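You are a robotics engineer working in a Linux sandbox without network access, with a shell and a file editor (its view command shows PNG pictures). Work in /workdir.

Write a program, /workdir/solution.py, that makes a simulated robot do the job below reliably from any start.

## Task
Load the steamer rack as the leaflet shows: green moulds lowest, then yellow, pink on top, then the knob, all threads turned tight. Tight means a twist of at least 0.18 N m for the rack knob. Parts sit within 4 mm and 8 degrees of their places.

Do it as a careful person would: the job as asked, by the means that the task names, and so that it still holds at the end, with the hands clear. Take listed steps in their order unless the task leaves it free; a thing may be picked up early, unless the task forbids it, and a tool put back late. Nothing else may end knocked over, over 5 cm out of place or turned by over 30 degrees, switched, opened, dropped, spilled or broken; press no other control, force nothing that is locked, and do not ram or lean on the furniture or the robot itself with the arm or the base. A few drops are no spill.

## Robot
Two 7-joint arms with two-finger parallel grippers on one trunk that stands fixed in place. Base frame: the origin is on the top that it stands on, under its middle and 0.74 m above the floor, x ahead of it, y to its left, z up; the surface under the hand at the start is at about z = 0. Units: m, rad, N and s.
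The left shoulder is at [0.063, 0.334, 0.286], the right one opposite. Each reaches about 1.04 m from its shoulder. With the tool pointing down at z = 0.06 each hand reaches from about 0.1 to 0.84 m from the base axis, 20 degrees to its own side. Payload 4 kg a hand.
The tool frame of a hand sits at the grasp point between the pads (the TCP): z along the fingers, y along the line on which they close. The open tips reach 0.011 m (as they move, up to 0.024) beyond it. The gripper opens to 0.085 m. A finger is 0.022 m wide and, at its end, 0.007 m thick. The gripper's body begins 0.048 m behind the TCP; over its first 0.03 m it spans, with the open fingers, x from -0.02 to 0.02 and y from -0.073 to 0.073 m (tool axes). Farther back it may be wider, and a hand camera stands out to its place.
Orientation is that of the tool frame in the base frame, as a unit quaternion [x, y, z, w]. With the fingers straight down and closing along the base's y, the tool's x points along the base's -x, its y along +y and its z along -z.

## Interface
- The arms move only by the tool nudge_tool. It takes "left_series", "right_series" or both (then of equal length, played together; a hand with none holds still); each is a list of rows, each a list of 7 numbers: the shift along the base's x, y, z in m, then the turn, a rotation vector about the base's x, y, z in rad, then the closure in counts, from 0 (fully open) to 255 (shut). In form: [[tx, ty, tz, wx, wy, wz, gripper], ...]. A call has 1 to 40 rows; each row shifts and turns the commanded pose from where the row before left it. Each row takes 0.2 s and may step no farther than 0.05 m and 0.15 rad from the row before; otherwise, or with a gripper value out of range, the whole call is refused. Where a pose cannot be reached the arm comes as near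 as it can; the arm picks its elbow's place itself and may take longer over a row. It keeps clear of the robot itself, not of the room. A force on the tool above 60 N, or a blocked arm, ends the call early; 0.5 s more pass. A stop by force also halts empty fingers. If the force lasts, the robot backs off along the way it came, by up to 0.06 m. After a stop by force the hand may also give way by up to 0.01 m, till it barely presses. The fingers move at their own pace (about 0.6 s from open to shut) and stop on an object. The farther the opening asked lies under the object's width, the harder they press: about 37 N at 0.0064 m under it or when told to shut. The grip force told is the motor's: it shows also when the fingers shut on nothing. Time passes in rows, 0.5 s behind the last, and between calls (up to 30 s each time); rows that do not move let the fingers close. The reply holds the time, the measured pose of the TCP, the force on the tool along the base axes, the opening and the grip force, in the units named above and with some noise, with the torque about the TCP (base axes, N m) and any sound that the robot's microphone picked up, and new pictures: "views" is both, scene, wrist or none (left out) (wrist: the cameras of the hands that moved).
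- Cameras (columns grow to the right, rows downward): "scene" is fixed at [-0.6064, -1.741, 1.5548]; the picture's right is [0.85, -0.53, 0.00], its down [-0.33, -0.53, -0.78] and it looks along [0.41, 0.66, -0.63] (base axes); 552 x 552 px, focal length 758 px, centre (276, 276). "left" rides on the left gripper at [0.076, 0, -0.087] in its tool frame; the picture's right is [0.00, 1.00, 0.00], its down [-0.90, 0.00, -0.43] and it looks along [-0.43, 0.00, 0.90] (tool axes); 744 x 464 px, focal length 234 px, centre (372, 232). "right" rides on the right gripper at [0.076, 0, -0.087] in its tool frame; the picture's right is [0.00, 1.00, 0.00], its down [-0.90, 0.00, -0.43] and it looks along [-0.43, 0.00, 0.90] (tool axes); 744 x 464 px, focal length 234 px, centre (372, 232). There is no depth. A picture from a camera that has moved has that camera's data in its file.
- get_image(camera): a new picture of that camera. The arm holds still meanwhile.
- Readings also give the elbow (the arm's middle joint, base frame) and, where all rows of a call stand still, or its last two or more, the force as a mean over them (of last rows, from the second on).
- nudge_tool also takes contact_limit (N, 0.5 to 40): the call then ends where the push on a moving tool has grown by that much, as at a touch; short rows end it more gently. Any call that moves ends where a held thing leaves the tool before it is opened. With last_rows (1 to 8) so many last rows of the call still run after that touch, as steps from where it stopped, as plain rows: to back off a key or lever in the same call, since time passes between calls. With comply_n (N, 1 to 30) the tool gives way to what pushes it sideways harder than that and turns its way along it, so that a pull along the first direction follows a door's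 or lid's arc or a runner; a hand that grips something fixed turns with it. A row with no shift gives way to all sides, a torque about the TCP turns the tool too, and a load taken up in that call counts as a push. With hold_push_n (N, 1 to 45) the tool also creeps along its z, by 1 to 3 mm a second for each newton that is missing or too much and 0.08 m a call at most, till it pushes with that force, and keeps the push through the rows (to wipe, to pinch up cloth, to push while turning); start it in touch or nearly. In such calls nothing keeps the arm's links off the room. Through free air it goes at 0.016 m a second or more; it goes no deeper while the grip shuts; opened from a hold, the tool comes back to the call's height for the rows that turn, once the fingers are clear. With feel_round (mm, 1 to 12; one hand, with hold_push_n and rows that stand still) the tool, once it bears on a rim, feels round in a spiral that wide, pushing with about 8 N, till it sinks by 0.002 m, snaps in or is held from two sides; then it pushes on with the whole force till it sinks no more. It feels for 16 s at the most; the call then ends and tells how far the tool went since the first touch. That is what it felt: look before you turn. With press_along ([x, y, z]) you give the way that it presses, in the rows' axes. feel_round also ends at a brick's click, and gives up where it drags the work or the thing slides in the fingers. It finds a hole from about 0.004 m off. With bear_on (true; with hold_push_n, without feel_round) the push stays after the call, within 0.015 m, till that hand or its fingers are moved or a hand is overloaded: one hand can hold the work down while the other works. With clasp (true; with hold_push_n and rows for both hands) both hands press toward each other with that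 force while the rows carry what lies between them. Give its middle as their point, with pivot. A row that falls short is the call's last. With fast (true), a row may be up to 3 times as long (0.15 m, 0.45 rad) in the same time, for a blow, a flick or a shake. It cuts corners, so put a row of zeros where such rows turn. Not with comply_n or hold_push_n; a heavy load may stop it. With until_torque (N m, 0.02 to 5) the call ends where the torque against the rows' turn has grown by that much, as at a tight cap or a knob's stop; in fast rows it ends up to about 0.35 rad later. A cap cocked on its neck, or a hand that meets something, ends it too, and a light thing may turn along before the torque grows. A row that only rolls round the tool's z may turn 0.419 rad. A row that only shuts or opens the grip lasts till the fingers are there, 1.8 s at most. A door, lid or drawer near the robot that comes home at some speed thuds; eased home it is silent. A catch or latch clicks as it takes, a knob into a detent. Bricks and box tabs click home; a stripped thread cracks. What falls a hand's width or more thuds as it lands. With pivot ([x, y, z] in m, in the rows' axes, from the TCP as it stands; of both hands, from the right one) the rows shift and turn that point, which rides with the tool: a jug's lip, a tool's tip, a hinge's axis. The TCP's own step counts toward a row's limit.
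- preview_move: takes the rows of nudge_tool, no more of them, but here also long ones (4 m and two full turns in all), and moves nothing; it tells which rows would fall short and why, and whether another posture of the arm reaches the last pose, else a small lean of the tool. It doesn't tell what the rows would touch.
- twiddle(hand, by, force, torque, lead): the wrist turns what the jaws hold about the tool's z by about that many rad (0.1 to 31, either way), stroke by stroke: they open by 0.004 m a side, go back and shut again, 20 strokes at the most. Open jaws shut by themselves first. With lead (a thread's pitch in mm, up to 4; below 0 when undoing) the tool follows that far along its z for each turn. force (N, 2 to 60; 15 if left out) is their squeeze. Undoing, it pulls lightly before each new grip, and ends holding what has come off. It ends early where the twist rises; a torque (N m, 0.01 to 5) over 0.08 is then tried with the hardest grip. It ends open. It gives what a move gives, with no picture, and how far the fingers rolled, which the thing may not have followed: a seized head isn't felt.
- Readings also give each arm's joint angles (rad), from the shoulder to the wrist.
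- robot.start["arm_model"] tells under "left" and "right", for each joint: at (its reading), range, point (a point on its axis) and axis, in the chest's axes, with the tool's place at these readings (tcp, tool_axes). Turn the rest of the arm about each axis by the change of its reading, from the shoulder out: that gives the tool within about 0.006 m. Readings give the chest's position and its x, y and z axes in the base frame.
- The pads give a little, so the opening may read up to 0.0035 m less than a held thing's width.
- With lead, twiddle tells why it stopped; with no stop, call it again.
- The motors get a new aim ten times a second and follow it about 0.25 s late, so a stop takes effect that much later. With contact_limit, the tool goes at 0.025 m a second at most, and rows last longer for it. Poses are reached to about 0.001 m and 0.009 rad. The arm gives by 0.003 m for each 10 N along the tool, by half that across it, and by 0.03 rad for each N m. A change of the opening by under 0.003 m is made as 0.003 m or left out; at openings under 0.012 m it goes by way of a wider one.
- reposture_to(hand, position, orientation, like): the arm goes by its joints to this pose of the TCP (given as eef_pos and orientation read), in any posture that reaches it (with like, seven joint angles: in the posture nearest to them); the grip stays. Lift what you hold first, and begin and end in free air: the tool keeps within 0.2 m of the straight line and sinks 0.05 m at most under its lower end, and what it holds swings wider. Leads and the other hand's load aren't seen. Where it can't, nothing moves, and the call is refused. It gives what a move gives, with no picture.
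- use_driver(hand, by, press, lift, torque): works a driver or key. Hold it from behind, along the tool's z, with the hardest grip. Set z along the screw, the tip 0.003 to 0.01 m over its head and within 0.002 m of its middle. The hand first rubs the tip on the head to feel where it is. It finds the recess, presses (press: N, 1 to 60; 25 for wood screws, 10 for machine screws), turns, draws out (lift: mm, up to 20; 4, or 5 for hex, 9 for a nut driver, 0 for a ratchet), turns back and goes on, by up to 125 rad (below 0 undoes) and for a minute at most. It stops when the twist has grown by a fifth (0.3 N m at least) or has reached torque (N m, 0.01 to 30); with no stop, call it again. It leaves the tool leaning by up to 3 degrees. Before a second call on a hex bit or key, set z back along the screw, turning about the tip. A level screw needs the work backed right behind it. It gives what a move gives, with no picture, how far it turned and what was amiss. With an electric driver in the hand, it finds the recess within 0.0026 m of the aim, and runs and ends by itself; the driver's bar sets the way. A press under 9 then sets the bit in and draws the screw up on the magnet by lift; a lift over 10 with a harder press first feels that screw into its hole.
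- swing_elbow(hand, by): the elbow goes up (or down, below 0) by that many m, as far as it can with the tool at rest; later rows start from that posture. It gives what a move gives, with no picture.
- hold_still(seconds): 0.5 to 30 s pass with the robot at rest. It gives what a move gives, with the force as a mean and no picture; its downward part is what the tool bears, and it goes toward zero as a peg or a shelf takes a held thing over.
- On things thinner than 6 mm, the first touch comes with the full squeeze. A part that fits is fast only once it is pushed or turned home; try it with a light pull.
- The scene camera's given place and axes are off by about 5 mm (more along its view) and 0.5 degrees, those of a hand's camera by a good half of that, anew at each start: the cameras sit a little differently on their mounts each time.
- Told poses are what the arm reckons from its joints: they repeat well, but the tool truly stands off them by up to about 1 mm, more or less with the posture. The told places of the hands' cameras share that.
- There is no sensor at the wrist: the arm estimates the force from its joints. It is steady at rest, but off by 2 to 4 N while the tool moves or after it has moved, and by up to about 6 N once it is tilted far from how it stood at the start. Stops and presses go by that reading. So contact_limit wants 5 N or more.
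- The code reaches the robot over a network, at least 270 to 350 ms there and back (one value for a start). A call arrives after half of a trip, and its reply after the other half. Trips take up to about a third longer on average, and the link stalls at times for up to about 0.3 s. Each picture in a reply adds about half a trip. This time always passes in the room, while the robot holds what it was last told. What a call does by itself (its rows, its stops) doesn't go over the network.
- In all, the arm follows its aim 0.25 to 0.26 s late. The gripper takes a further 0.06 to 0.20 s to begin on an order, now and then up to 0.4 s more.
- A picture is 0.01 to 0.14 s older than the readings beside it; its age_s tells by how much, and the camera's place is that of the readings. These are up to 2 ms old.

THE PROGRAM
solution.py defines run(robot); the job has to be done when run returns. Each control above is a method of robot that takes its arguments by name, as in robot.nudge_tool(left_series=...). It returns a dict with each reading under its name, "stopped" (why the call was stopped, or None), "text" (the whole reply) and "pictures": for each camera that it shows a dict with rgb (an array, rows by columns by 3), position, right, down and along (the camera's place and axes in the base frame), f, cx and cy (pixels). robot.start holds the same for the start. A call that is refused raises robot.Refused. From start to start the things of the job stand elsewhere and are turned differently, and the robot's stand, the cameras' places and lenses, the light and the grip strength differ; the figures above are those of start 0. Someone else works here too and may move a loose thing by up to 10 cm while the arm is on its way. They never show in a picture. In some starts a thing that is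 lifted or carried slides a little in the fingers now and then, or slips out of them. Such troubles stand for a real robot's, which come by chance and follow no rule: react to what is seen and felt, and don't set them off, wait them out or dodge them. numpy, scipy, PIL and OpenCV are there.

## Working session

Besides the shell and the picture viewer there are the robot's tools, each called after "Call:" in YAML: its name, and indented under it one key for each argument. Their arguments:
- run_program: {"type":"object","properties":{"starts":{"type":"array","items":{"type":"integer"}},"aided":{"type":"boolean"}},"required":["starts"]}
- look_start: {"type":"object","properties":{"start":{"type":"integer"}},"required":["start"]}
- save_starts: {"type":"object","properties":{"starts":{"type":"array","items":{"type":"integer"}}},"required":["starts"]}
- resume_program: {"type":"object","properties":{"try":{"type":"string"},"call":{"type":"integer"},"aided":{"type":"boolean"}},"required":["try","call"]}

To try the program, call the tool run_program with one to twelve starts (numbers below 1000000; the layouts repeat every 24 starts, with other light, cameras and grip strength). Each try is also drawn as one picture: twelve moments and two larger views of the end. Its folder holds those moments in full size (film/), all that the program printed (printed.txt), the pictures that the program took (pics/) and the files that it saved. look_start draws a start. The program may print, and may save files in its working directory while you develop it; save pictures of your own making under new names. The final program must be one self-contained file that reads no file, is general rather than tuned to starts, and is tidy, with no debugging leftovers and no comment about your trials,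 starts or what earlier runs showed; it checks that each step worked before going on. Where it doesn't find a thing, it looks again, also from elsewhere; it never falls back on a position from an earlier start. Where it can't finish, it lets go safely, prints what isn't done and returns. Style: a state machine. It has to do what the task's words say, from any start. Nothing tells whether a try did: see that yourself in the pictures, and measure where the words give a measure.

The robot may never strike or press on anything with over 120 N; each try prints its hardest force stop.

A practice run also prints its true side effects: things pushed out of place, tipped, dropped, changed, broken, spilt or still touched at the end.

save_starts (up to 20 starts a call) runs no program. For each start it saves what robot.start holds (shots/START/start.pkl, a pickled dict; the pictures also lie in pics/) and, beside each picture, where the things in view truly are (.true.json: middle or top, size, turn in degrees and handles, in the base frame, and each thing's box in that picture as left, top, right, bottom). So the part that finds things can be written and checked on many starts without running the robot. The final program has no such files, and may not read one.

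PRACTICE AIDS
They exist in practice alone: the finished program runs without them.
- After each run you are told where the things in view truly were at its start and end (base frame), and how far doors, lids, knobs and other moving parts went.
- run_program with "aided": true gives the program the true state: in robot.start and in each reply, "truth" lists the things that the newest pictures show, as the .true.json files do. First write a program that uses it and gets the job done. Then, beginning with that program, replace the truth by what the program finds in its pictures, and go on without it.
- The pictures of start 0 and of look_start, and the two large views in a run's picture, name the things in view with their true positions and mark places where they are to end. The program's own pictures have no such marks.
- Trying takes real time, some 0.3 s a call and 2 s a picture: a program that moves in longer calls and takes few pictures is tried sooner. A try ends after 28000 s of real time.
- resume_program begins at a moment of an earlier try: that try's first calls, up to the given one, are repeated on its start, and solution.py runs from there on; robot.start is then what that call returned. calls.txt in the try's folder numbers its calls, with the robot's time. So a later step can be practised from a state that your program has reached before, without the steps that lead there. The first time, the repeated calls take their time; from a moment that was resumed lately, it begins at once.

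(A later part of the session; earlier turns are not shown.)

```bash
cd /workdir; ls -la . src dev; wc -l src/*.py; cat src/a_head.py src/b_kin.py
```

```text
.:
total 96
drwxr-xr-x  8 agent agent  4096 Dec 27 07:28 .
drwxr-xr-x 22 root  root   4096 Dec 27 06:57 ..
drwxr-xr-x  2 agent agent  4096 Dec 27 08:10 dev
drwxr-xr-x  2 agent agent  4096 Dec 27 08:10 pics
drwxr-xr-x 11 agent agent  4096 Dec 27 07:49 runs
drwxr-xr-x 26 agent agent  4096 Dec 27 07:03 shots
-rw-r--r--  1 agent agent 56371 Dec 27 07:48 solution.py
drwxr-xr-x  2 agent agent  4096 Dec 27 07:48 src
drwxr-xr-x  3 agent agent  4096 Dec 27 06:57 start0
-rw-r--r--  1 agent agent   610 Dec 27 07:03 summ.py
-rw-r--r--  1 agent agent   899 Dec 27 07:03 summ2.py

dev:
total 92
drwxr-xr-x 2 agent agent 4096 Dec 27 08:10 .
drwxr-xr-x 8 agent agent 4096 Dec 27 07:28 ..
-rw-r--r-- 1 agent agent 3742 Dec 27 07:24 ba1.py
-rw-r--r-- 1 agent agent 2086 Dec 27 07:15 base.py
-rw-r--r-- 1 agent agent 3536 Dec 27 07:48 dbg.py
-rw-r--r-- 1 agent agent 1231 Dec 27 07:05 e1.py
-rw-r--r-- 1 agent agent 1265 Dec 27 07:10 e2.py
-rw-r--r-- 1 agent agent 1056 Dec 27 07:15 e3.py
-rw-r--r-- 1 agent agent 1756 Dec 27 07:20 e4.py
-rw-r--r-- 1 agent agent  171 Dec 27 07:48 e5.py
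-rw-r--r-- 1 agent agent  763 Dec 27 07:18 kin0.py
-rw-r--r-- 1 agent agent  750 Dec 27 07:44 layouts.py
-rw-r--r-- 1 agent agent  588 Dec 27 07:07 mont.py
-rw-r--r-- 1 agent agent 2021 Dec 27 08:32 off.py
-rw-r--r-- 1 agent agent  601 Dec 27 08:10 show.py
-rw-r--r-- 1 agent agent 1577 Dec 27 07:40 t_ba.py
-rw-r--r-- 1 agent agent  852 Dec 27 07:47 t_col.py
-rw-r--r-- 1 agent agent  768 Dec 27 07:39 t_det.py
-rw-r--r-- 1 agent agent  516 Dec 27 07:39 t_mask.py
-rw-r--r-- 1 agent agent 2339 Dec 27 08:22 t_plan.py
-rw-r--r-- 1 agent agent 2875 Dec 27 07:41 t_prof.py
-rw-r--r-- 1 agent agent 1398 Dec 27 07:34 t_survey.py
-rw-r--r-- 1 agent agent 1501 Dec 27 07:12 vis.py

src:
total 76
drwxr-xr-x 2 agent agent  4096 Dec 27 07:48 .
drwxr-xr-x 8 agent agent  4096 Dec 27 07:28 ..
-rw-r--r-- 1 agent agent  4194 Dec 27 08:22 a_head.py
-rw-r--r-- 1 agent agent  9589 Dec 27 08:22 b_kin.py
-rw-r--r-- 1 agent agent 12138 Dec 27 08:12 c_arm.py
-rw-r--r-- 1 agent agent  7036 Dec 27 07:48 d_vision.py
-rw-r--r-- 1 agent agent  6440 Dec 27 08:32 e_fit.py
-rw-r--r-- 1 agent agent  9655 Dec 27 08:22 f_plan.py
-rw-r--r-- 1 agent agent  7591 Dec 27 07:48 g_job.py
  119 src/a_head.py
  176 src/b_kin.py
  240 src/c_arm.py
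  133 src/d_vision.py
  117 src/e_fit.py
  193 src/f_plan.py
  164 src/g_job.py
 1142 total
"""Loads the steamer rack as its leaflet shows.

Order of work: plate, three green moulds, spacer, plate, three yellow moulds, spacer, plate,
three pink moulds, knob.  Every part is round, so it is found and measured by fitting circles
to the hand cameras' pictures.  Every move is first played through on a model of arms and room.
Lengths are in m and angles in rad, in the base frame unless a comment says otherwise.
"""
import math
from collections import Counter
from dataclasses import dataclass, field, replace

import cv2
import numpy as np
from scipy.optimize import least_squares
from scipy.spatial.transform import Rotation

TAU = 2 * math.pi
UP = np.array([0.0, 0.0, 1.0])

# ---------------------------------------------------------------------------------- the parts

MOULD_COLOURS = ("green", "yellow", "pink")          # from the lowest tier to the top one
RADIUS = {"mould": 0.026, "plate": 0.075, "spacer": 0.011, "knob": 0.019, "foot": 0.07}
HEIGHT = {"mould": 0.034, "plate": 0.020, "spacer": 0.026, "knob": 0.040, "foot": 0.162}
TRAY_FLOOR = 0.004
SHEET = 0.003                                        # thickness of a plate
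HUB_RADIUS, BORE_RADIUS, ROD_RADIUS = 0.012, 0.00575, 0.005
HOLE_RADIUS, HOLE_OFFSET = 0.023, 0.046
VENT_RADIUS = 0.0027
VENTS = ((0.034, 0.0), (0.048, 0.0), (0.062, 0.0), (0.066, 0.2443), (0.066, -0.2443))
COLLAR_TOP = 0.034                                   # the lowest plate rests here
TIER = HEIGHT["plate"] + HEIGHT["spacer"]
MOULD_SEAT = 0.019                                   # a seated mould's rim above its plate's underside
ROD_TOP = HEIGHT["foot"]


class Trouble(Exception):
    """A step did not work out; the state machine decides what to do about it."""


@dataclass(eq=False)
class Part:
    kind: str
    xy: np.ndarray
    base: float = 0.0                                # height of its underside
    yaw: float = 0.0                                 # plates: the way from the hub to a hole
    colour: str = ""
    views: list = field(default_factory=list)        # pictures taken since it has stood there

    @property
    def top(self):
        return self.base + HEIGHT[self.kind]

    @property
    def racked(self):
        """Whether it is up on the rack, and not on the table or a tray."""
        return self.base > 0.012

    @property
    def name(self):
        return f"{self.colour} {self.kind}".strip()


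# ------------------------------------------------------------------------------ small geometry

def wrap(angle, period=TAU):
    return (angle + period / 2) % period - period / 2


def heading(angle):
    return np.stack([np.cos(angle), np.sin(angle)], -1)


def bearing(vector):
    return np.arctan2(vector[..., 1], vector[..., 0])


def length(vector):
    return np.linalg.norm(vector, axis=-1)


def turn(axis, angle):
    """Rotation matrices about the x (0), y (1) or z (2) axis."""
    angle = np.asarray(angle, float)
    i, j = (axis + 1) % 3, (axis + 2) % 3
    matrix = np.zeros(angle.shape + (3, 3))
    matrix[..., axis, axis] = 1
    matrix[..., i, i] = matrix[..., j, j] = np.cos(angle)
    matrix[..., j, i] = np.sin(angle)
    matrix[..., i, j] = -np.sin(angle)
    return matrix


def transposed(matrix):
    return np.swapaxes(matrix, -1, -2)


def tool_axes(pose):
    """A pose is (x, y, z, azimuth, tilt).  The fingers close level and across the azimuth; the
    wrist leans by the tilt towards the azimuth, and the camera is on the side away from it."""
    return turn(2, pose[..., 3]) @ turn(1, pose[..., 4]) @ np.diag([-1.0, 1.0, -1.0])


def resample(corners, step, swing, ease=False):
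    """Poses along a polyline of poses, at most about `step` and `swing` apart."""
    corners = np.asarray(corners, float)
    delta = np.diff(corners, axis=0)
    cost = np.maximum(length(delta[:, :3]) / step, length(delta[:, 3:]) / swing) + 1e-9
    reach = np.r_[0, np.cumsum(cost)]
    share = np.linspace(0, 1, math.ceil(reach[-1] * (1.5 if ease else 1)) + 1)
    if ease:
        share = share * share * (3 - 2 * share)
    return np.stack([np.interp(share * reach[-1], reach, column) for column in corners.T], -1)


def raised(pose, by):
    return pose + np.array([0, 0, by, 0, 0])


# ---------------------------------------------------------------------------------- kinematics

class Kinematics:
    """One arm's chain.  All methods take whole arrays of postures or poses."""

    def __init__(self, model, chest):
        self.at = np.array(model["at"])
        self.points = np.array(model["point"]) + chest
        self.axes = np.array(model["axis"]) / length(np.array(model["axis"]))[:, None]
        self.tcp = np.array(model["tcp"]) + chest
        self.tool = np.array(model["tool_axes"]).T
        self.low, self.high = np.array(model["range"]).T
        self.cross = np.array([np.cross(np.eye(3), axis) for axis in self.axes])
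        joints, axes, tcp, self.upright_tool = self.forward(np.zeros(7))
        self.sense = np.sign(axes.sum(1))
        self.shoulder = np.r_[joints[0, :2], joints[1, 2]]
        self.upper, self.fore, self.reach = np.diff(np.r_[joints[[1, 3, 5], 2], tcp[2]])

    def forward(self, q):
        """Joint points, joint axes, TCP and tool axes."""
        angle = (q - self.at)[..., None, None]
        turns = np.eye(3) + np.sin(angle) * self.cross + (1 - np.cos(angle)) * (self.cross @ self.cross)
        frame = np.broadcast_to(np.eye(3), q.shape[:-1] + (3, 3))
        point = np.broadcast_to(self.points[0], q.shape[:-1] + (3,))
        joints, axes = [], []
        for i, link in enumerate(np.diff(np.vstack([self.points, self.tcp]), axis=0)):
            joints.append(point)
            axes.append(frame @ self.axes[i])
            frame = frame @ turns[..., i, :, :]
            point = point + frame @ link
        return np.stack(joints, -2), np.stack(axes, -2), point, frame @ self.tool

    def step(self, q, position, axes):
        """The least joint change towards a tool pose, as the arm itself makes it, and the miss."""
        joints, hinges, tcp, tool = self.forward(q)
        twist = 0.5 * np.cross(transposed(tool), transposed(axes)).sum(-2)
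        miss = np.concatenate([position - tcp, twist], -1)
        jacobian = np.concatenate([np.cross(hinges, tcp[..., None, :] - joints), hinges], -1)
        weights = np.linalg.solve(transposed(jacobian) @ jacobian + 1e-5 * np.eye(6), miss[..., None])
        return q + (jacobian @ weights)[..., 0], length(miss)

    def postures(self, poses):
        """For each pose, the postures over a range of elbow places; NaN where there is none."""
        position, axes = poses[:, None, :3], tool_axes(poses)[:, None]
        span = position - self.reach * axes[..., 2] - self.shoulder
        far = length(span)[..., None]
        along = (self.upper ** 2 - self.fore ** 2 + far ** 2) / (2 * far)
        side = np.cross(span, UP)
        side /= length(side)[..., None] + 1e-9
        swivel = np.radians(np.arange(-96, 97, 12))[:, None]
        ring = np.cos(swivel) * np.cross(side, span / far) + np.sin(swivel) * side
        elbow = span / far * along + np.sqrt(np.maximum(self.upper ** 2 - along ** 2, 0)) * ring
        q1, q2 = bearing(elbow), np.arccos(np.clip(elbow[..., 2] / length(elbow), -1, 1))
        frame = turn(2, q1) @ turn(1, q2)
        fore = (transposed(frame) @ (span - elbow)[..., None])[..., 0]
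        q3, q4 = bearing(fore), np.arccos(np.clip(fore[..., 2] / length(fore), -1, 1))
        rest = transposed(frame @ turn(2, q3) @ turn(1, q4)) @ axes @ self.upright_tool.T
        q5, q6 = bearing(rest[..., 2]), np.arccos(np.clip(rest[..., 2, 2], -1, 1))
        q7 = np.arctan2(rest[..., 2, 1], -rest[..., 2, 0])
        q = np.concatenate([np.stack([q1, q2, q3, q4, q5, q6, q7], -1),
                            np.stack([q1, q2, q3, q4, q5 + math.pi, -q6, q7 + math.pi], -1)], 1)
        q = wrap(q * self.sense)
        for _ in range(3):
            q, miss = self.step(q, position, axes)
        return np.where((miss < 0.002)[..., None], q, np.nan)

    def follow(self, q, poses):
        """The postures that rows along these poses lead through; NaN once the arm falls short."""
        track = []
        for position, axes in zip(poses[:, :3], tool_axes(poses)):
            moved, miss = self.step(self.step(q, position, axes)[0], position, axes)
            q = np.where(((miss < 0.02) & (np.abs(moved - q).max(-1) < 0.45))[..., None], moved, np.nan)
            track.append(q)
        return np.array(track)

    def slack(self, q):
        """Angle left to the nearest joint limit; the elbow may go closer to being folded."""
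        return np.minimum(q - self.low, self.high + 0.1 * (np.arange(7) == 3) - q).min(-1)

    def links(self, q):
        """Balls (x, y, z, radius) that cover upper arm and forearm, and the tool's pose."""
        joints, _, tcp, tool = self.forward(q)
        shoulder, elbow, wrist = (joints[..., i, None, :] for i in (1, 3, 5))
        centres = np.concatenate([shoulder + np.array([[0.4], [0.6], [0.8], [1]]) * (elbow - shoulder),
                                  elbow + np.array([[0.25], [0.5], [0.75], [1]]) * (wrist - elbow)], -2)
        radii = np.broadcast_to([0.05, 0.05, 0.055, 0.065, 0.052, 0.048, 0.048, 0.055], centres.shape[:-1])
        return np.concatenate([centres, radii[..., None]], -1), tcp, tool


# ------------------------------------------------------------------------- the hand's own shape

CAMERA = np.array([0.076, 0.0, -0.087])              # tool frame
FULLY_OPEN = 0.085
PAD_HALF_WIDTH = 0.011
WRIST_BALLS = np.array([(0, 0, -0.25, 0.047), (0, 0, -0.2, 0.047), (0, 0, -0.145, 0.043),
                        (0.055, 0.025, -0.17, 0.025), (0.055, -0.025, -0.17, 0.025)])
BRACKET_BALLS = np.array([(0.077, 0, -0.1, 0.022), (-0.04, 0, -0.105, 0.024)])


def finger_reach(opening):
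    """How far the finger tips stand beyond the TCP: they swing out as they close."""
    return math.sqrt(0.057 ** 2 - (opening / 2 - 0.005) ** 2) - 0.0321


def finger_balls(opening):
    """Balls (x, y, z, radius) in the tool frame that cover the fingers and the palm."""
    pad, tip = opening / 2, finger_reach(opening)
    balls = [(x, pad + 0.004, tip - z, 0.004) for x in (-0.0075, 0, 0.0075)
             for z in (0.0035, 0.011, 0.019, 0.027, 0.035)]
    balls += [(0, pad + 0.008, tip - z, 0.007) for z in (0.011, 0.021, 0.031)]
    for x in (-0.011, 0, 0.011):
        balls += [(x, pad + y, tip - 0.044, 0.009) for y in (0.009, 0.022)]
        balls += [(x, y, z, 0.008) for y, z in np.linspace((pad + 0.008, tip - 0.053), (0.014, -0.08), 4)]
    for x in (-0.005, 0.005):
        balls += [(x, y, z, 0.01) for y, z in np.linspace((pad + 0.028, tip - 0.052), (0.062, -0.072), 3)]
    balls += [(0, 0.008, -0.06, 0.013), (0, 0.024, -0.076, 0.014), (0, 0.042, -0.084, 0.013)]
    balls = np.array(balls)
    return np.vstack([balls, balls * (1, -1, 1, 1)])


def carried(balls, position, axes):
    """Tool-frame balls in the base frame, for any number of tool poses."""
    centres = position[..., None, :] + balls[:, :3] @ transposed(axes)
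    return np.concatenate([centres, np.broadcast_to(balls[:, 3:], centres.shape[:-1] + (1,))], -1)


# ------------------------------------------------------------------------------------ the room

def post_gap(balls, posts):
    """Each ball's distance from the nearest upright cylinder (x, y, radius, bottom, top)."""
    gap = np.full(balls.shape[:-1], np.inf)
    for x, y, radius, bottom, top in posts:
        out = np.hypot(balls[..., 0] - x, balls[..., 1] - y) - radius
        over = np.maximum(balls[..., 2] - top, bottom - balls[..., 2])
        gap = np.minimum(gap, np.hypot(np.maximum(out, 0), np.maximum(over, 0))
                         + np.minimum(np.maximum(out, over), 0))
    return gap - balls[..., 3]


def ball_gap(balls, others):
    apart = length(balls[..., :, None, :3] - others[..., None, :, :3]) - others[..., None, :, 3]
    return apart.min(-1) - balls[..., 3]


class Room:
    """The shelf overhead, the two walls, the leaflet and the robot's camera mast.

    Until the trays have been seen, walls and leaflet are taken to be as near as they can be."""
    SHELF_UNDERSIDE = 0.675
    MAST = ((0.04, 0, 0.025, 0, 1.2), (0, 0, 0.06, 0, 0.15), (0.06, 0, 0.045, 0.13, 0.19),
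            (-0.05, 0, 0.05, 0.13, 0.2))
    CLUTTER = 0.06                                   # nothing loose on the table is higher

    def __init__(self):
        self.shelf_front, self.back_wall, self.side_wall = 0.255, 0.64, 0.41
        self.leaflet_front, self.leaflet_side = 0.39, -0.08

    def fit_round(self, parts):
        """The plates' tray stands in the corner of the walls, the leaflet behind the moulds."""
        plates = np.mean([part.xy for part in parts if part.kind == "plate"], axis=0)
        self.shelf_front = max(self.shelf_front, plates[0])
        self.back_wall = max(self.back_wall, plates[0] + 0.37)
        self.side_wall = max([self.side_wall, plates[1] + 0.31] + [part.xy[1] + 0.055 for part in parts])
        far_row = sorted(part.xy[0] for part in parts if part.kind == "mould")[-3:]
        self.leaflet_front = max(self.leaflet_front, min(far_row, default=0) + 0.055)
        self.leaflet_side = min(self.leaflet_side, plates[1] - 0.37)

    def gap(self, balls):
        x, y, z, radius = np.moveaxis(balls, -1, 0)
        before, below = self.shelf_front - x, self.SHELF_UNDERSIDE - z
        shelf = np.where((before > 0) & (below > 0), np.hypot(before, below), np.maximum(before, below))
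        leaflet = np.maximum.reduce([0.89 * (self.leaflet_front + 0.5 * z - x), z - 0.27, y - self.leaflet_side])
        nearest = np.minimum.reduce([shelf, leaflet, self.back_wall - x, self.side_wall - y])
        return np.minimum(nearest - radius, post_gap(balls, self.MAST))
```

```bash
cd /workdir; cat src/c_arm.py src/d_vision.py
```

```text
# ------------------------------------------------------------------------------- moving an arm

ARM_MARGIN = 0.012                                   # least distance of a link from anything
JOINT_MARGIN = 0.22                                  # least angle left to a joint limit


class Arm:
    """One arm: its readings, its clearance in the room, and its moves."""

    def __init__(self, robot, side, readings, room):
        self.robot, self.side, self.readings, self.room = robot, side, readings, room
        self.kin = Kinematics(robot.start["arm_model"][side], np.array(robot.start["chest position"]))
        self.column = (*self.kin.shoulder[:2], 0.05, 0, 0.34)
        self.other = None
        self.aim = self.position, self.axes          # the commanded pose
        self.closure = 0
        self.mount = np.zeros(6)                     # the camera's true place on its mount
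        self.overview = []                           # its pictures of the whole table
        self.random = np.random.default_rng(0)

    @property
    def q(self):
        return np.array(self.readings[self.side + "_joint angles"])

    @property
    def position(self):
        return np.array(self.readings[self.side + "_eef_pos"])

    @property
    def axes(self):
        return Rotation.from_quat(self.readings[self.side + "_orientation"]).as_matrix()

    @property
    def opening(self):
        return self.readings[self.side + "_opening"]

    @property
    def force(self):
        return np.array(self.readings[self.side + "_contact_force"])

    @property
    def pose(self):
        """The commanded pose as (x, y, z, azimuth, tilt)."""
        position, axes = self.aim
        azimuth = bearing(axes[:, 1]) - math.pi / 2
        return np.r_[position, azimuth, math.atan2(-axes[:2, 2] @ heading(azimuth), -axes[2, 2])]

    # -- clearance

    def outline(self):
        """A few balls that cover the whole arm as it stands now."""
        links, tcp, tool = self.kin.links(self.q)
        hand = np.vstack([WRIST_BALLS, BRACKET_BALLS, (0, 0.035, -0.06, 0.045), (0, -0.035, -0.06, 0.045),
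                          (0, 0, -0.01, 0.055)])
        return np.vstack([links, carried(hand, tcp, tool)])

    def surroundings_gap(self, balls, posts):
        return np.minimum.reduce([self.room.gap(balls), ball_gap(balls, self.other.outline()),
                                  post_gap(balls, [self.column, self.other.column, *posts])])

    def link_gaps(self, q, posts):
        """The clearance of each ball of arm and wrist, from the room and from the arm itself."""
        links, tcp, tool = self.kin.links(q)
        wrist = carried(WRIST_BALLS, tcp, tool)
        gaps = self.surroundings_gap(np.concatenate([links, wrist], -2), [p for p in posts if p[4] > 0.1])
        gaps[..., :8] = np.minimum(gaps[..., :8], links[..., 2] - links[..., 3] - Room.CLUTTER)
        gaps[..., 8:] = np.minimum(gaps[..., 8:], ball_gap(wrist, links[..., :3, :]))
        return gaps

    def ease(self, q, posts):
        """How freely the arm stands: below 0 a margin is broken, 1 and more is ample."""
        valid = np.isfinite(q).all(-1)
        q = np.nan_to_num(q)
        ease = np.minimum((self.link_gaps(q, posts).min(-1) - ARM_MARGIN) / 0.03,
                          (self.kin.slack(q) - JOINT_MARGIN) / 0.3)
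        return np.where(valid, ease, -np.inf)

    def hand_gap(self, poses, opening, posts, load=()):
        """The clearance of the fingers, and of what they hold, at each pose."""
        balls = np.vstack([finger_balls(opening), BRACKET_BALLS, *load])
        return self.surroundings_gap(carried(balls, poses[..., :3], tool_axes(poses)), posts).min(-1)

    def travel_gaps(self, q, posts):
        """Clearances beyond the margins, for the empty hand on its way above the table."""
        _, _, tcp, tool = self.kin.forward(q)
        fingers = carried(np.vstack([finger_balls(self.opening)[::3], BRACKET_BALLS]), tcp, tool)
        hand = np.minimum(self.surroundings_gap(fingers, [p for p in posts if p[4] > Room.CLUTTER]),
                          fingers[..., 2] - fingers[..., 3] - Room.CLUTTER + ARM_MARGIN)
        return np.concatenate([self.link_gaps(q, posts), hand], -1) - ARM_MARGIN

    # -- moves by the joints

    def travel(self, goal, posts):
        """Takes the empty hand to a posture, round everything in the way."""
        for q in self.joint_route(goal, posts):
            self.reposture(q)

    def joint_route(self, goal, posts):
        way_out, way_in = self.way_clear(self.q, posts), self.way_clear(goal, posts)
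        route = way_out[:-1] + self.connect(way_out[-1], way_in[-1], posts) + way_in[-2::-1]
        stops, i = [], 0
        while i < len(route) - 1:
            j = next(j for j in range(len(route) - 1, i, -1)
                     if j == i + 1 or self.passable(route[i], route[j], posts))
            stops += self.split(route[i], route[j])
            i = j
        return stops

    def passable(self, a, b, posts):
        """Whether the straight way between two postures is nowhere tighter than allowed."""
        gaps = self.travel_gaps(np.linspace(a, b, int(np.abs(b - a).max() / 0.04) + 3), posts)
        return (gaps >= np.linspace(np.minimum(gaps[0], 0), np.minimum(gaps[-1], 0), len(gaps)) - 0.003).all()

    def way_clear(self, q, posts):
        """Small steps from a posture that is too near something to one that is not."""
        steps, gaps = [q], self.travel_gaps(q, posts)
        for _ in range(60):
            if gaps.min() >= 0:
                break
            trials = np.clip(steps[-1] + self.random.normal(0, 0.03, (96, 7)), self.kin.low + 0.1, self.kin.high - 0.1)
            found = self.travel_gaps(trials, posts)
            short = np.minimum(found - 0.003, 0).sum(-1)
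            short[(found < np.minimum(gaps, 0) - 0.001).any(-1)] = -np.inf
            if np.isfinite(short.max()):
                steps.append(trials[short.argmax()])
                gaps = found[short.argmax()]
        return steps

    def connect(self, start, goal, posts):
        """A free polyline between two postures: straight, over one detour, or by two random trees."""
        if self.passable(start, goal, posts):
            return [start, goal]
        low, high = self.kin.low + 0.2, self.kin.high - 0.15
        detours = np.clip((start + goal) / 2 + self.random.normal(0, 1, (400, 7))
                          * self.random.uniform(0.1, 0.7, (400, 1)), low, high)
        detours = detours[self.travel_gaps(detours, posts).min(-1) > 0.01]
        for via in detours[np.argsort(length(detours - start) + length(detours - goal))][:40]:
            if self.passable(start, via, posts) and self.passable(via, goal, posts):
                return [start, via, goal]
        trees = [[[start]], [[goal]]]
        for i in range(1500):
            target = self.random.uniform(low, high) if i % 3 == 0 else np.clip(
                start + self.random.random() * (goal - start) + self.random.normal(0, 0.6, 7), low, high)
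            branch = min(trees[i % 2], key=lambda b: length(b[-1] - target))
            new = branch[-1] + (target - branch[-1]) * min(1, 0.7 / length(target - branch[-1]))
            if self.travel_gaps(new, posts).min() < 0 or not self.passable(branch[-1], new, posts):
                continue
            trees[i % 2].append(branch + [new])
            mate = min(trees[1 - i % 2], key=lambda b: length(b[-1] - new))
            if self.passable(new, mate[-1], posts):
                route = branch + [new] + mate[::-1]
                return route[::-1] if i % 2 else route
        raise Trouble(f"no free way for the {self.side} arm")

    def split(self, a, b):
        """Cuts a joint move into pieces along which the tool goes nearly straight."""
        tcp = self.kin.forward(np.linspace(a, b, 9))[2]
        if (length(tcp - np.linspace(tcp[0], tcp[-1], 9)).max() < 0.1
                and tcp[:, 2].min() > min(tcp[0, 2], tcp[-1, 2]) - 0.025 and np.abs(b - a).max() < 2.8):
            return [b]
        return self.split(a, (a + b) / 2) + self.split((a + b) / 2, b)

    def reposture(self, q):
        _, _, tcp, tool = self.kin.forward(q)
        tool = Rotation.from_matrix(tool)
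        self.call(self.robot.reposture_to, hand=self.side, position=tcp.tolist(),
                  orientation=tool.as_quat().tolist(), like=q.tolist())
        self.aim = tcp, tool.as_matrix()
        if self.readings["stopped"] or np.abs(self.q - q).max() > 0.35:
            self.aim = self.position, self.axes
            raise Trouble(f"the {self.side} arm did not get to its posture: {self.readings['stopped']}")

    # -- moves by the tool

    def call(self, control, **arguments):
        try:
            self.readings.update(control(**arguments))
        except self.robot.Refused as refusal:
            raise Trouble(f"the {self.side} arm refused a move: {refusal}") from refusal

    def rows(self, poses):
        positions = np.vstack([self.aim[0], poses[:, :3]])
        axes = np.concatenate([self.aim[1][None], tool_axes(poses)])
        turns = Rotation.from_matrix(axes[1:] @ transposed(axes[:-1])).as_rotvec()
        return [[*map(float, row), self.closure] for row in np.hstack([np.diff(positions, axis=0), turns])]

    def glide(self, *corners, step=0.03, ease=True, **options):
        """Moves the tool through these poses; gives the reason if it was stopped on the way."""
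        corners = np.vstack([self.pose, *corners])
        corners[:, 3] = np.unwrap(corners[:, 3])
        poses = resample(corners, step, 0.13, ease)[1:]
        for piece in np.array_split(poses, math.ceil(len(poses) / 40)):
            self.call(self.robot.nudge_tool, **{self.side + "_series": self.rows(piece)}, **options)
            self.aim = piece[-1, :3], tool_axes(piece[-1])
            if self.readings["stopped"]:
                self.aim = self.position, self.axes
                return self.readings["stopped"]
        return None

    def move(self, *corners, **options):
        """A glide through free air, which has to arrive."""
        stopped = self.glide(*corners, **options)
        if stopped or length(self.position - self.aim[0]) > 0.006:
            self.aim = self.position, self.axes
            raise Trouble(f"the {self.side} hand did not arrive: {stopped or 'it fell short'}")

    def set_opening(self, opening):
        self.closure = int(np.clip(round(255 * (1 - opening / FULLY_OPEN)), 0, 255))
        self.call(self.robot.nudge_tool, **{self.side + "_series": [[0.0] * 6 + [self.closure]]})

    def shot(self):
        return Shot(self, self.robot.get_image(camera=self.side)["pictures"][self.side])

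    # -- places to stand

    def stand_at(self, poses, posts, dislike=0.0):
        """Takes the empty hand to the best of these poses: roomy, near, and least disliked."""
        q = self.kin.postures(poses)
        ease = np.minimum(self.ease(q, posts), (self.hand_gap(poses, self.opening, posts)[:, None] - ARM_MARGIN) / 0.03)
        cost = np.reshape(dislike, (-1, 1)) - 2 * np.minimum(ease, 0.6) + 0.5 * length(np.nan_to_num(q) - self.q)
        cost[ease < 0] = np.inf
        if not np.isfinite(cost.min()):
            raise Trouble(f"the {self.side} arm has no room to stand there")
        self.travel(q[np.unravel_index(cost.argmin(), cost.shape)], posts)

    def stand_over(self, eye, azimuth, posts):
        """Brings the camera to this point, looking down, with the hand near this azimuth."""
        turns = np.radians(np.arange(-180, 180, 15))
        poses = np.array([(0, 0, 0, azimuth + by, tilt) for by in turns for tilt in (0.1, 0.3)])
        poses[:, :3] = eye - tool_axes(poses) @ CAMERA
        self.stand_at(poses, posts, 2 * np.abs(np.repeat(turns, 2)))

    def park(self, posts):
        """Folds the arm away to its own side of the table."""
        place = (0.24, 0.3, 0.22) if self.side == "left" else (0.0, -0.58, 0.22)
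        if length(self.position - place) > 0.02:
            self.stand_at(np.array([(*place, azimuth, tilt) for azimuth in np.arange(12) * TAU / 12
                                    for tilt in (0, 0.25)]), posts)


# ------------------------------------------------------------------------------------ pictures

class Shot:
    """A hand camera's picture, and which of its pixels the robot itself does not hide."""

    def __init__(self, arm, picture):
        self.arm = arm
        self.origin = np.array(picture["position"])
        self.frame = Rotation.from_matrix(np.column_stack([picture[k] for k in ("right", "down", "along")])).as_matrix()
        self.focal, self.centre = picture["f"], np.array([picture["cx"], picture["cy"]]) - 0.5
        self.rgb = cv2.GaussianBlur(np.asarray(picture["rgb"], np.float32), (0, 0), 0.7)
        self.clear = np.ones(self.rgb.shape[:2], np.uint8)
        self.hide(carried(finger_balls(arm.opening), arm.position, arm.axes))
        self.hide([(x, y, z, radius) for x, y, radius, bottom, top in (arm.column, arm.other.column, *Room.MAST)
                   for z in np.arange(bottom, min(top, self.origin[2]), radius / 2)])
        self.rgb *= 170 / np.percentile(self.rgb[self.clear > 0].max(-1), 70)

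    def camera(self, mount=None):
        mount = self.arm.mount if mount is None else mount
        return self.origin + self.frame @ mount[:3], self.frame @ Rotation.from_rotvec(mount[3:]).as_matrix()

    @property
    def eye(self):
        return self.camera()[0]

    def project(self, points, mount=None):
        eye, frame = self.camera(mount)
        rays = (points - eye) @ frame
        return self.centre + self.focal * rays[..., :2] / np.maximum(rays[..., 2:], 1e-3)

    def hide(self, balls):
        around = heading(np.arange(12) * TAU / 12)
        for ball in np.asarray(balls):
            ray = ball[:3] - self.eye
            if ray @ self.frame[:, 2] > 1.5 * ball[3]:
                across = np.linalg.svd(ray[None])[2][1:]
                rim = self.project(ball[:3] + 1.1 * ball[3] * around @ across)
                cv2.fillConvexPoly(self.clear, np.int32(np.clip(np.round(rim), -5000, 5000)), 0)

    def read(self, pixels):
        """Colours at a 2-D array of pixel places, and whether they are in sight."""
        pixels = np.float32(np.clip(pixels, -5000, 5000))
        return (cv2.remap(self.rgb, pixels, None, cv2.INTER_LINEAR, borderMode=cv2.BORDER_REPLICATE),
                cv2.remap(self.clear, pixels, None, cv2.INTER_NEAREST) > 0)

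    def colours(self, xy, z, radii):
        """The colours on level circles, by radius and by 36 bearings; NaN where hidden."""
        points = xy + np.multiply.outer(radii, heading(np.arange(36) * TAU / 36))
        rgb, seen = self.read(self.project(np.dstack([points, np.full(points.shape[:2], z)])))
        return np.where(seen[..., None], rgb, np.nan)


# -------------------------------------------------------------------------------- finding parts

ROUND_EDGES = {"plate": (0.007, (0.075,)), "foot": (0.0075, (0.069,)), "mould": (0.037, (0.025,)),
               "knob": (0.04, (0.0175,)), "spacer": (0.027, (0.011, 0.0056))}    # height and radii
WIDEST_VIEW = 1.15                                   # tangent of the angle from straight down


def roundness(shot, z, radii):
    """A map of how much of these level circles shows as an edge, for each place of their middle."""
    pixel = (shot.eye[2] - z) / shot.focal
    steps = np.arange(-round(WIDEST_VIEW * shot.focal), round(WIDEST_VIEW * shot.focal) + 1) * pixel
    grid = np.dstack(np.meshgrid(shot.eye[0] + steps, shot.eye[1] + steps))
    rgb, seen = shot.read(shot.project(np.dstack([grid, np.full(grid.shape[:2], z)])))
    seen = np.float32(cv2.erode(np.uint8(seen), np.ones((3, 3), np.uint8)))
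    dx, dy = (cv2.Sobel(rgb, cv2.CV_32F, *order) / 8 for order in ((1, 0), (0, 1)))
    xx, yy, xy = (np.einsum("ijk,ijk->ij", a, b) for a, b in ((dx, dx), (dy, dy), (dx, dy)))
    weight = seen / (xx + yy + 40)
    half = int(max(radii) / pixel) + 5
    offsets = np.dstack(np.meshgrid(*[np.arange(-half, half + 1)] * 2))
    rings = [np.exp(-0.5 * ((length(offsets) - radius / pixel) / 0.9) ** 2) for radius in radii]
    ring = sum(ring / ring.sum() for ring in rings) / len(rings)
    score = (cv2.filter2D((xx - yy) * weight, -1, ring * np.cos(2 * bearing(offsets)))
             + cv2.filter2D(2 * xy * weight, -1, ring * np.sin(2 * bearing(offsets))))
    return grid, score / np.maximum(cv2.filter2D(seen, -1, ring, borderType=cv2.BORDER_CONSTANT), 0.75)


def colour_name(rgb):
    """The name of the colour that nearly all of these samples have, if there is one."""
    rgb = rgb[np.isfinite(rgb).all(-1)]
    if len(rgb) < 30:
        return ""
    hue, saturation, _ = cv2.cvtColor(np.float32(rgb[None]), cv2.COLOR_RGB2HSV)[0].T
    even = (saturation > 0.12) & (np.abs(saturation - np.median(saturation)) < 0.08)
    for name, middle, spread in (("green", 105, 38), ("yellow", 47, 19), ("pink", 345, 38)):
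        if np.mean(even & (np.abs(wrap(hue - middle, 360)) < spread)) > 0.75:
            return name
    return ""


def hole_pattern(shot, xy, z):
    """How plainly three dark holes show round this place, and the bearing of one of them."""
    grey = shot.colours(xy, z, (0.036, 0.046, 0.056)).mean(-1)
    if np.isfinite(grey).mean() < 0.5:
        return 0.0, 0.0
    wave = np.nanmean((np.nanmean(grey) - grey) * np.exp(3j * np.arange(36) * TAU / 36))
    return abs(wave) / np.nanmean(grey), np.angle(wave) / 3


def identify(shot, kind, xy):
    """The part, if what lies inside a round edge at this place looks like one of its kind."""
    z = ROUND_EDGES[kind][0]
    if kind == "mould":
        colour = colour_name(shot.colours(xy, z, (0.005, 0.011, 0.017)))
        return Part(kind, xy, TRAY_FLOOR, colour=colour) if colour else None
    if kind == "knob":
        fits = colour_name(shot.colours(xy, z, (0.004, 0.009, 0.014))) == "pink"
        return Part(kind, xy, TRAY_FLOOR / 2) if fits else None
    if kind == "spacer":
        bore, top = shot.colours(xy, z, (0.002, 0.0083)).mean(-1)
        return Part(kind, xy, TRAY_FLOOR / 2) if np.mean(top > 1.1 * bore.mean()) > 0.8 else None
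    strength, yaw = hole_pattern(shot, xy, z)
    if kind == "plate":
        return Part(kind, xy, TRAY_FLOOR, yaw) if strength > 0.2 else None
    return Part(kind, xy) if strength < 0.15 else None


def detect(shot, least):
    """The parts on the table that a picture seems to show, each with its score, best first."""
    found = []
    for kind, (z, radii) in ROUND_EDGES.items():         # a part covers those of the kinds after it
        grid, score = roundness(shot, z, radii)
        peaks = (score > least) & (score >= cv2.dilate(score, np.ones((15, 15), np.uint8)))
        for value, xy in sorted(zip(score[peaks], grid[peaks]), key=lambda peak: -peak[0]):
            covered = any(length(xy - part.xy) < RADIUS[part.kind] + RADIUS[kind] / 2
                          and known > min(value - 0.15, 0.55) for known, part in found)
            part = None if covered else identify(shot, kind, xy)
            if part:
                found.append((value, part))
    return sorted(found, key=lambda entry: -entry[0])
```

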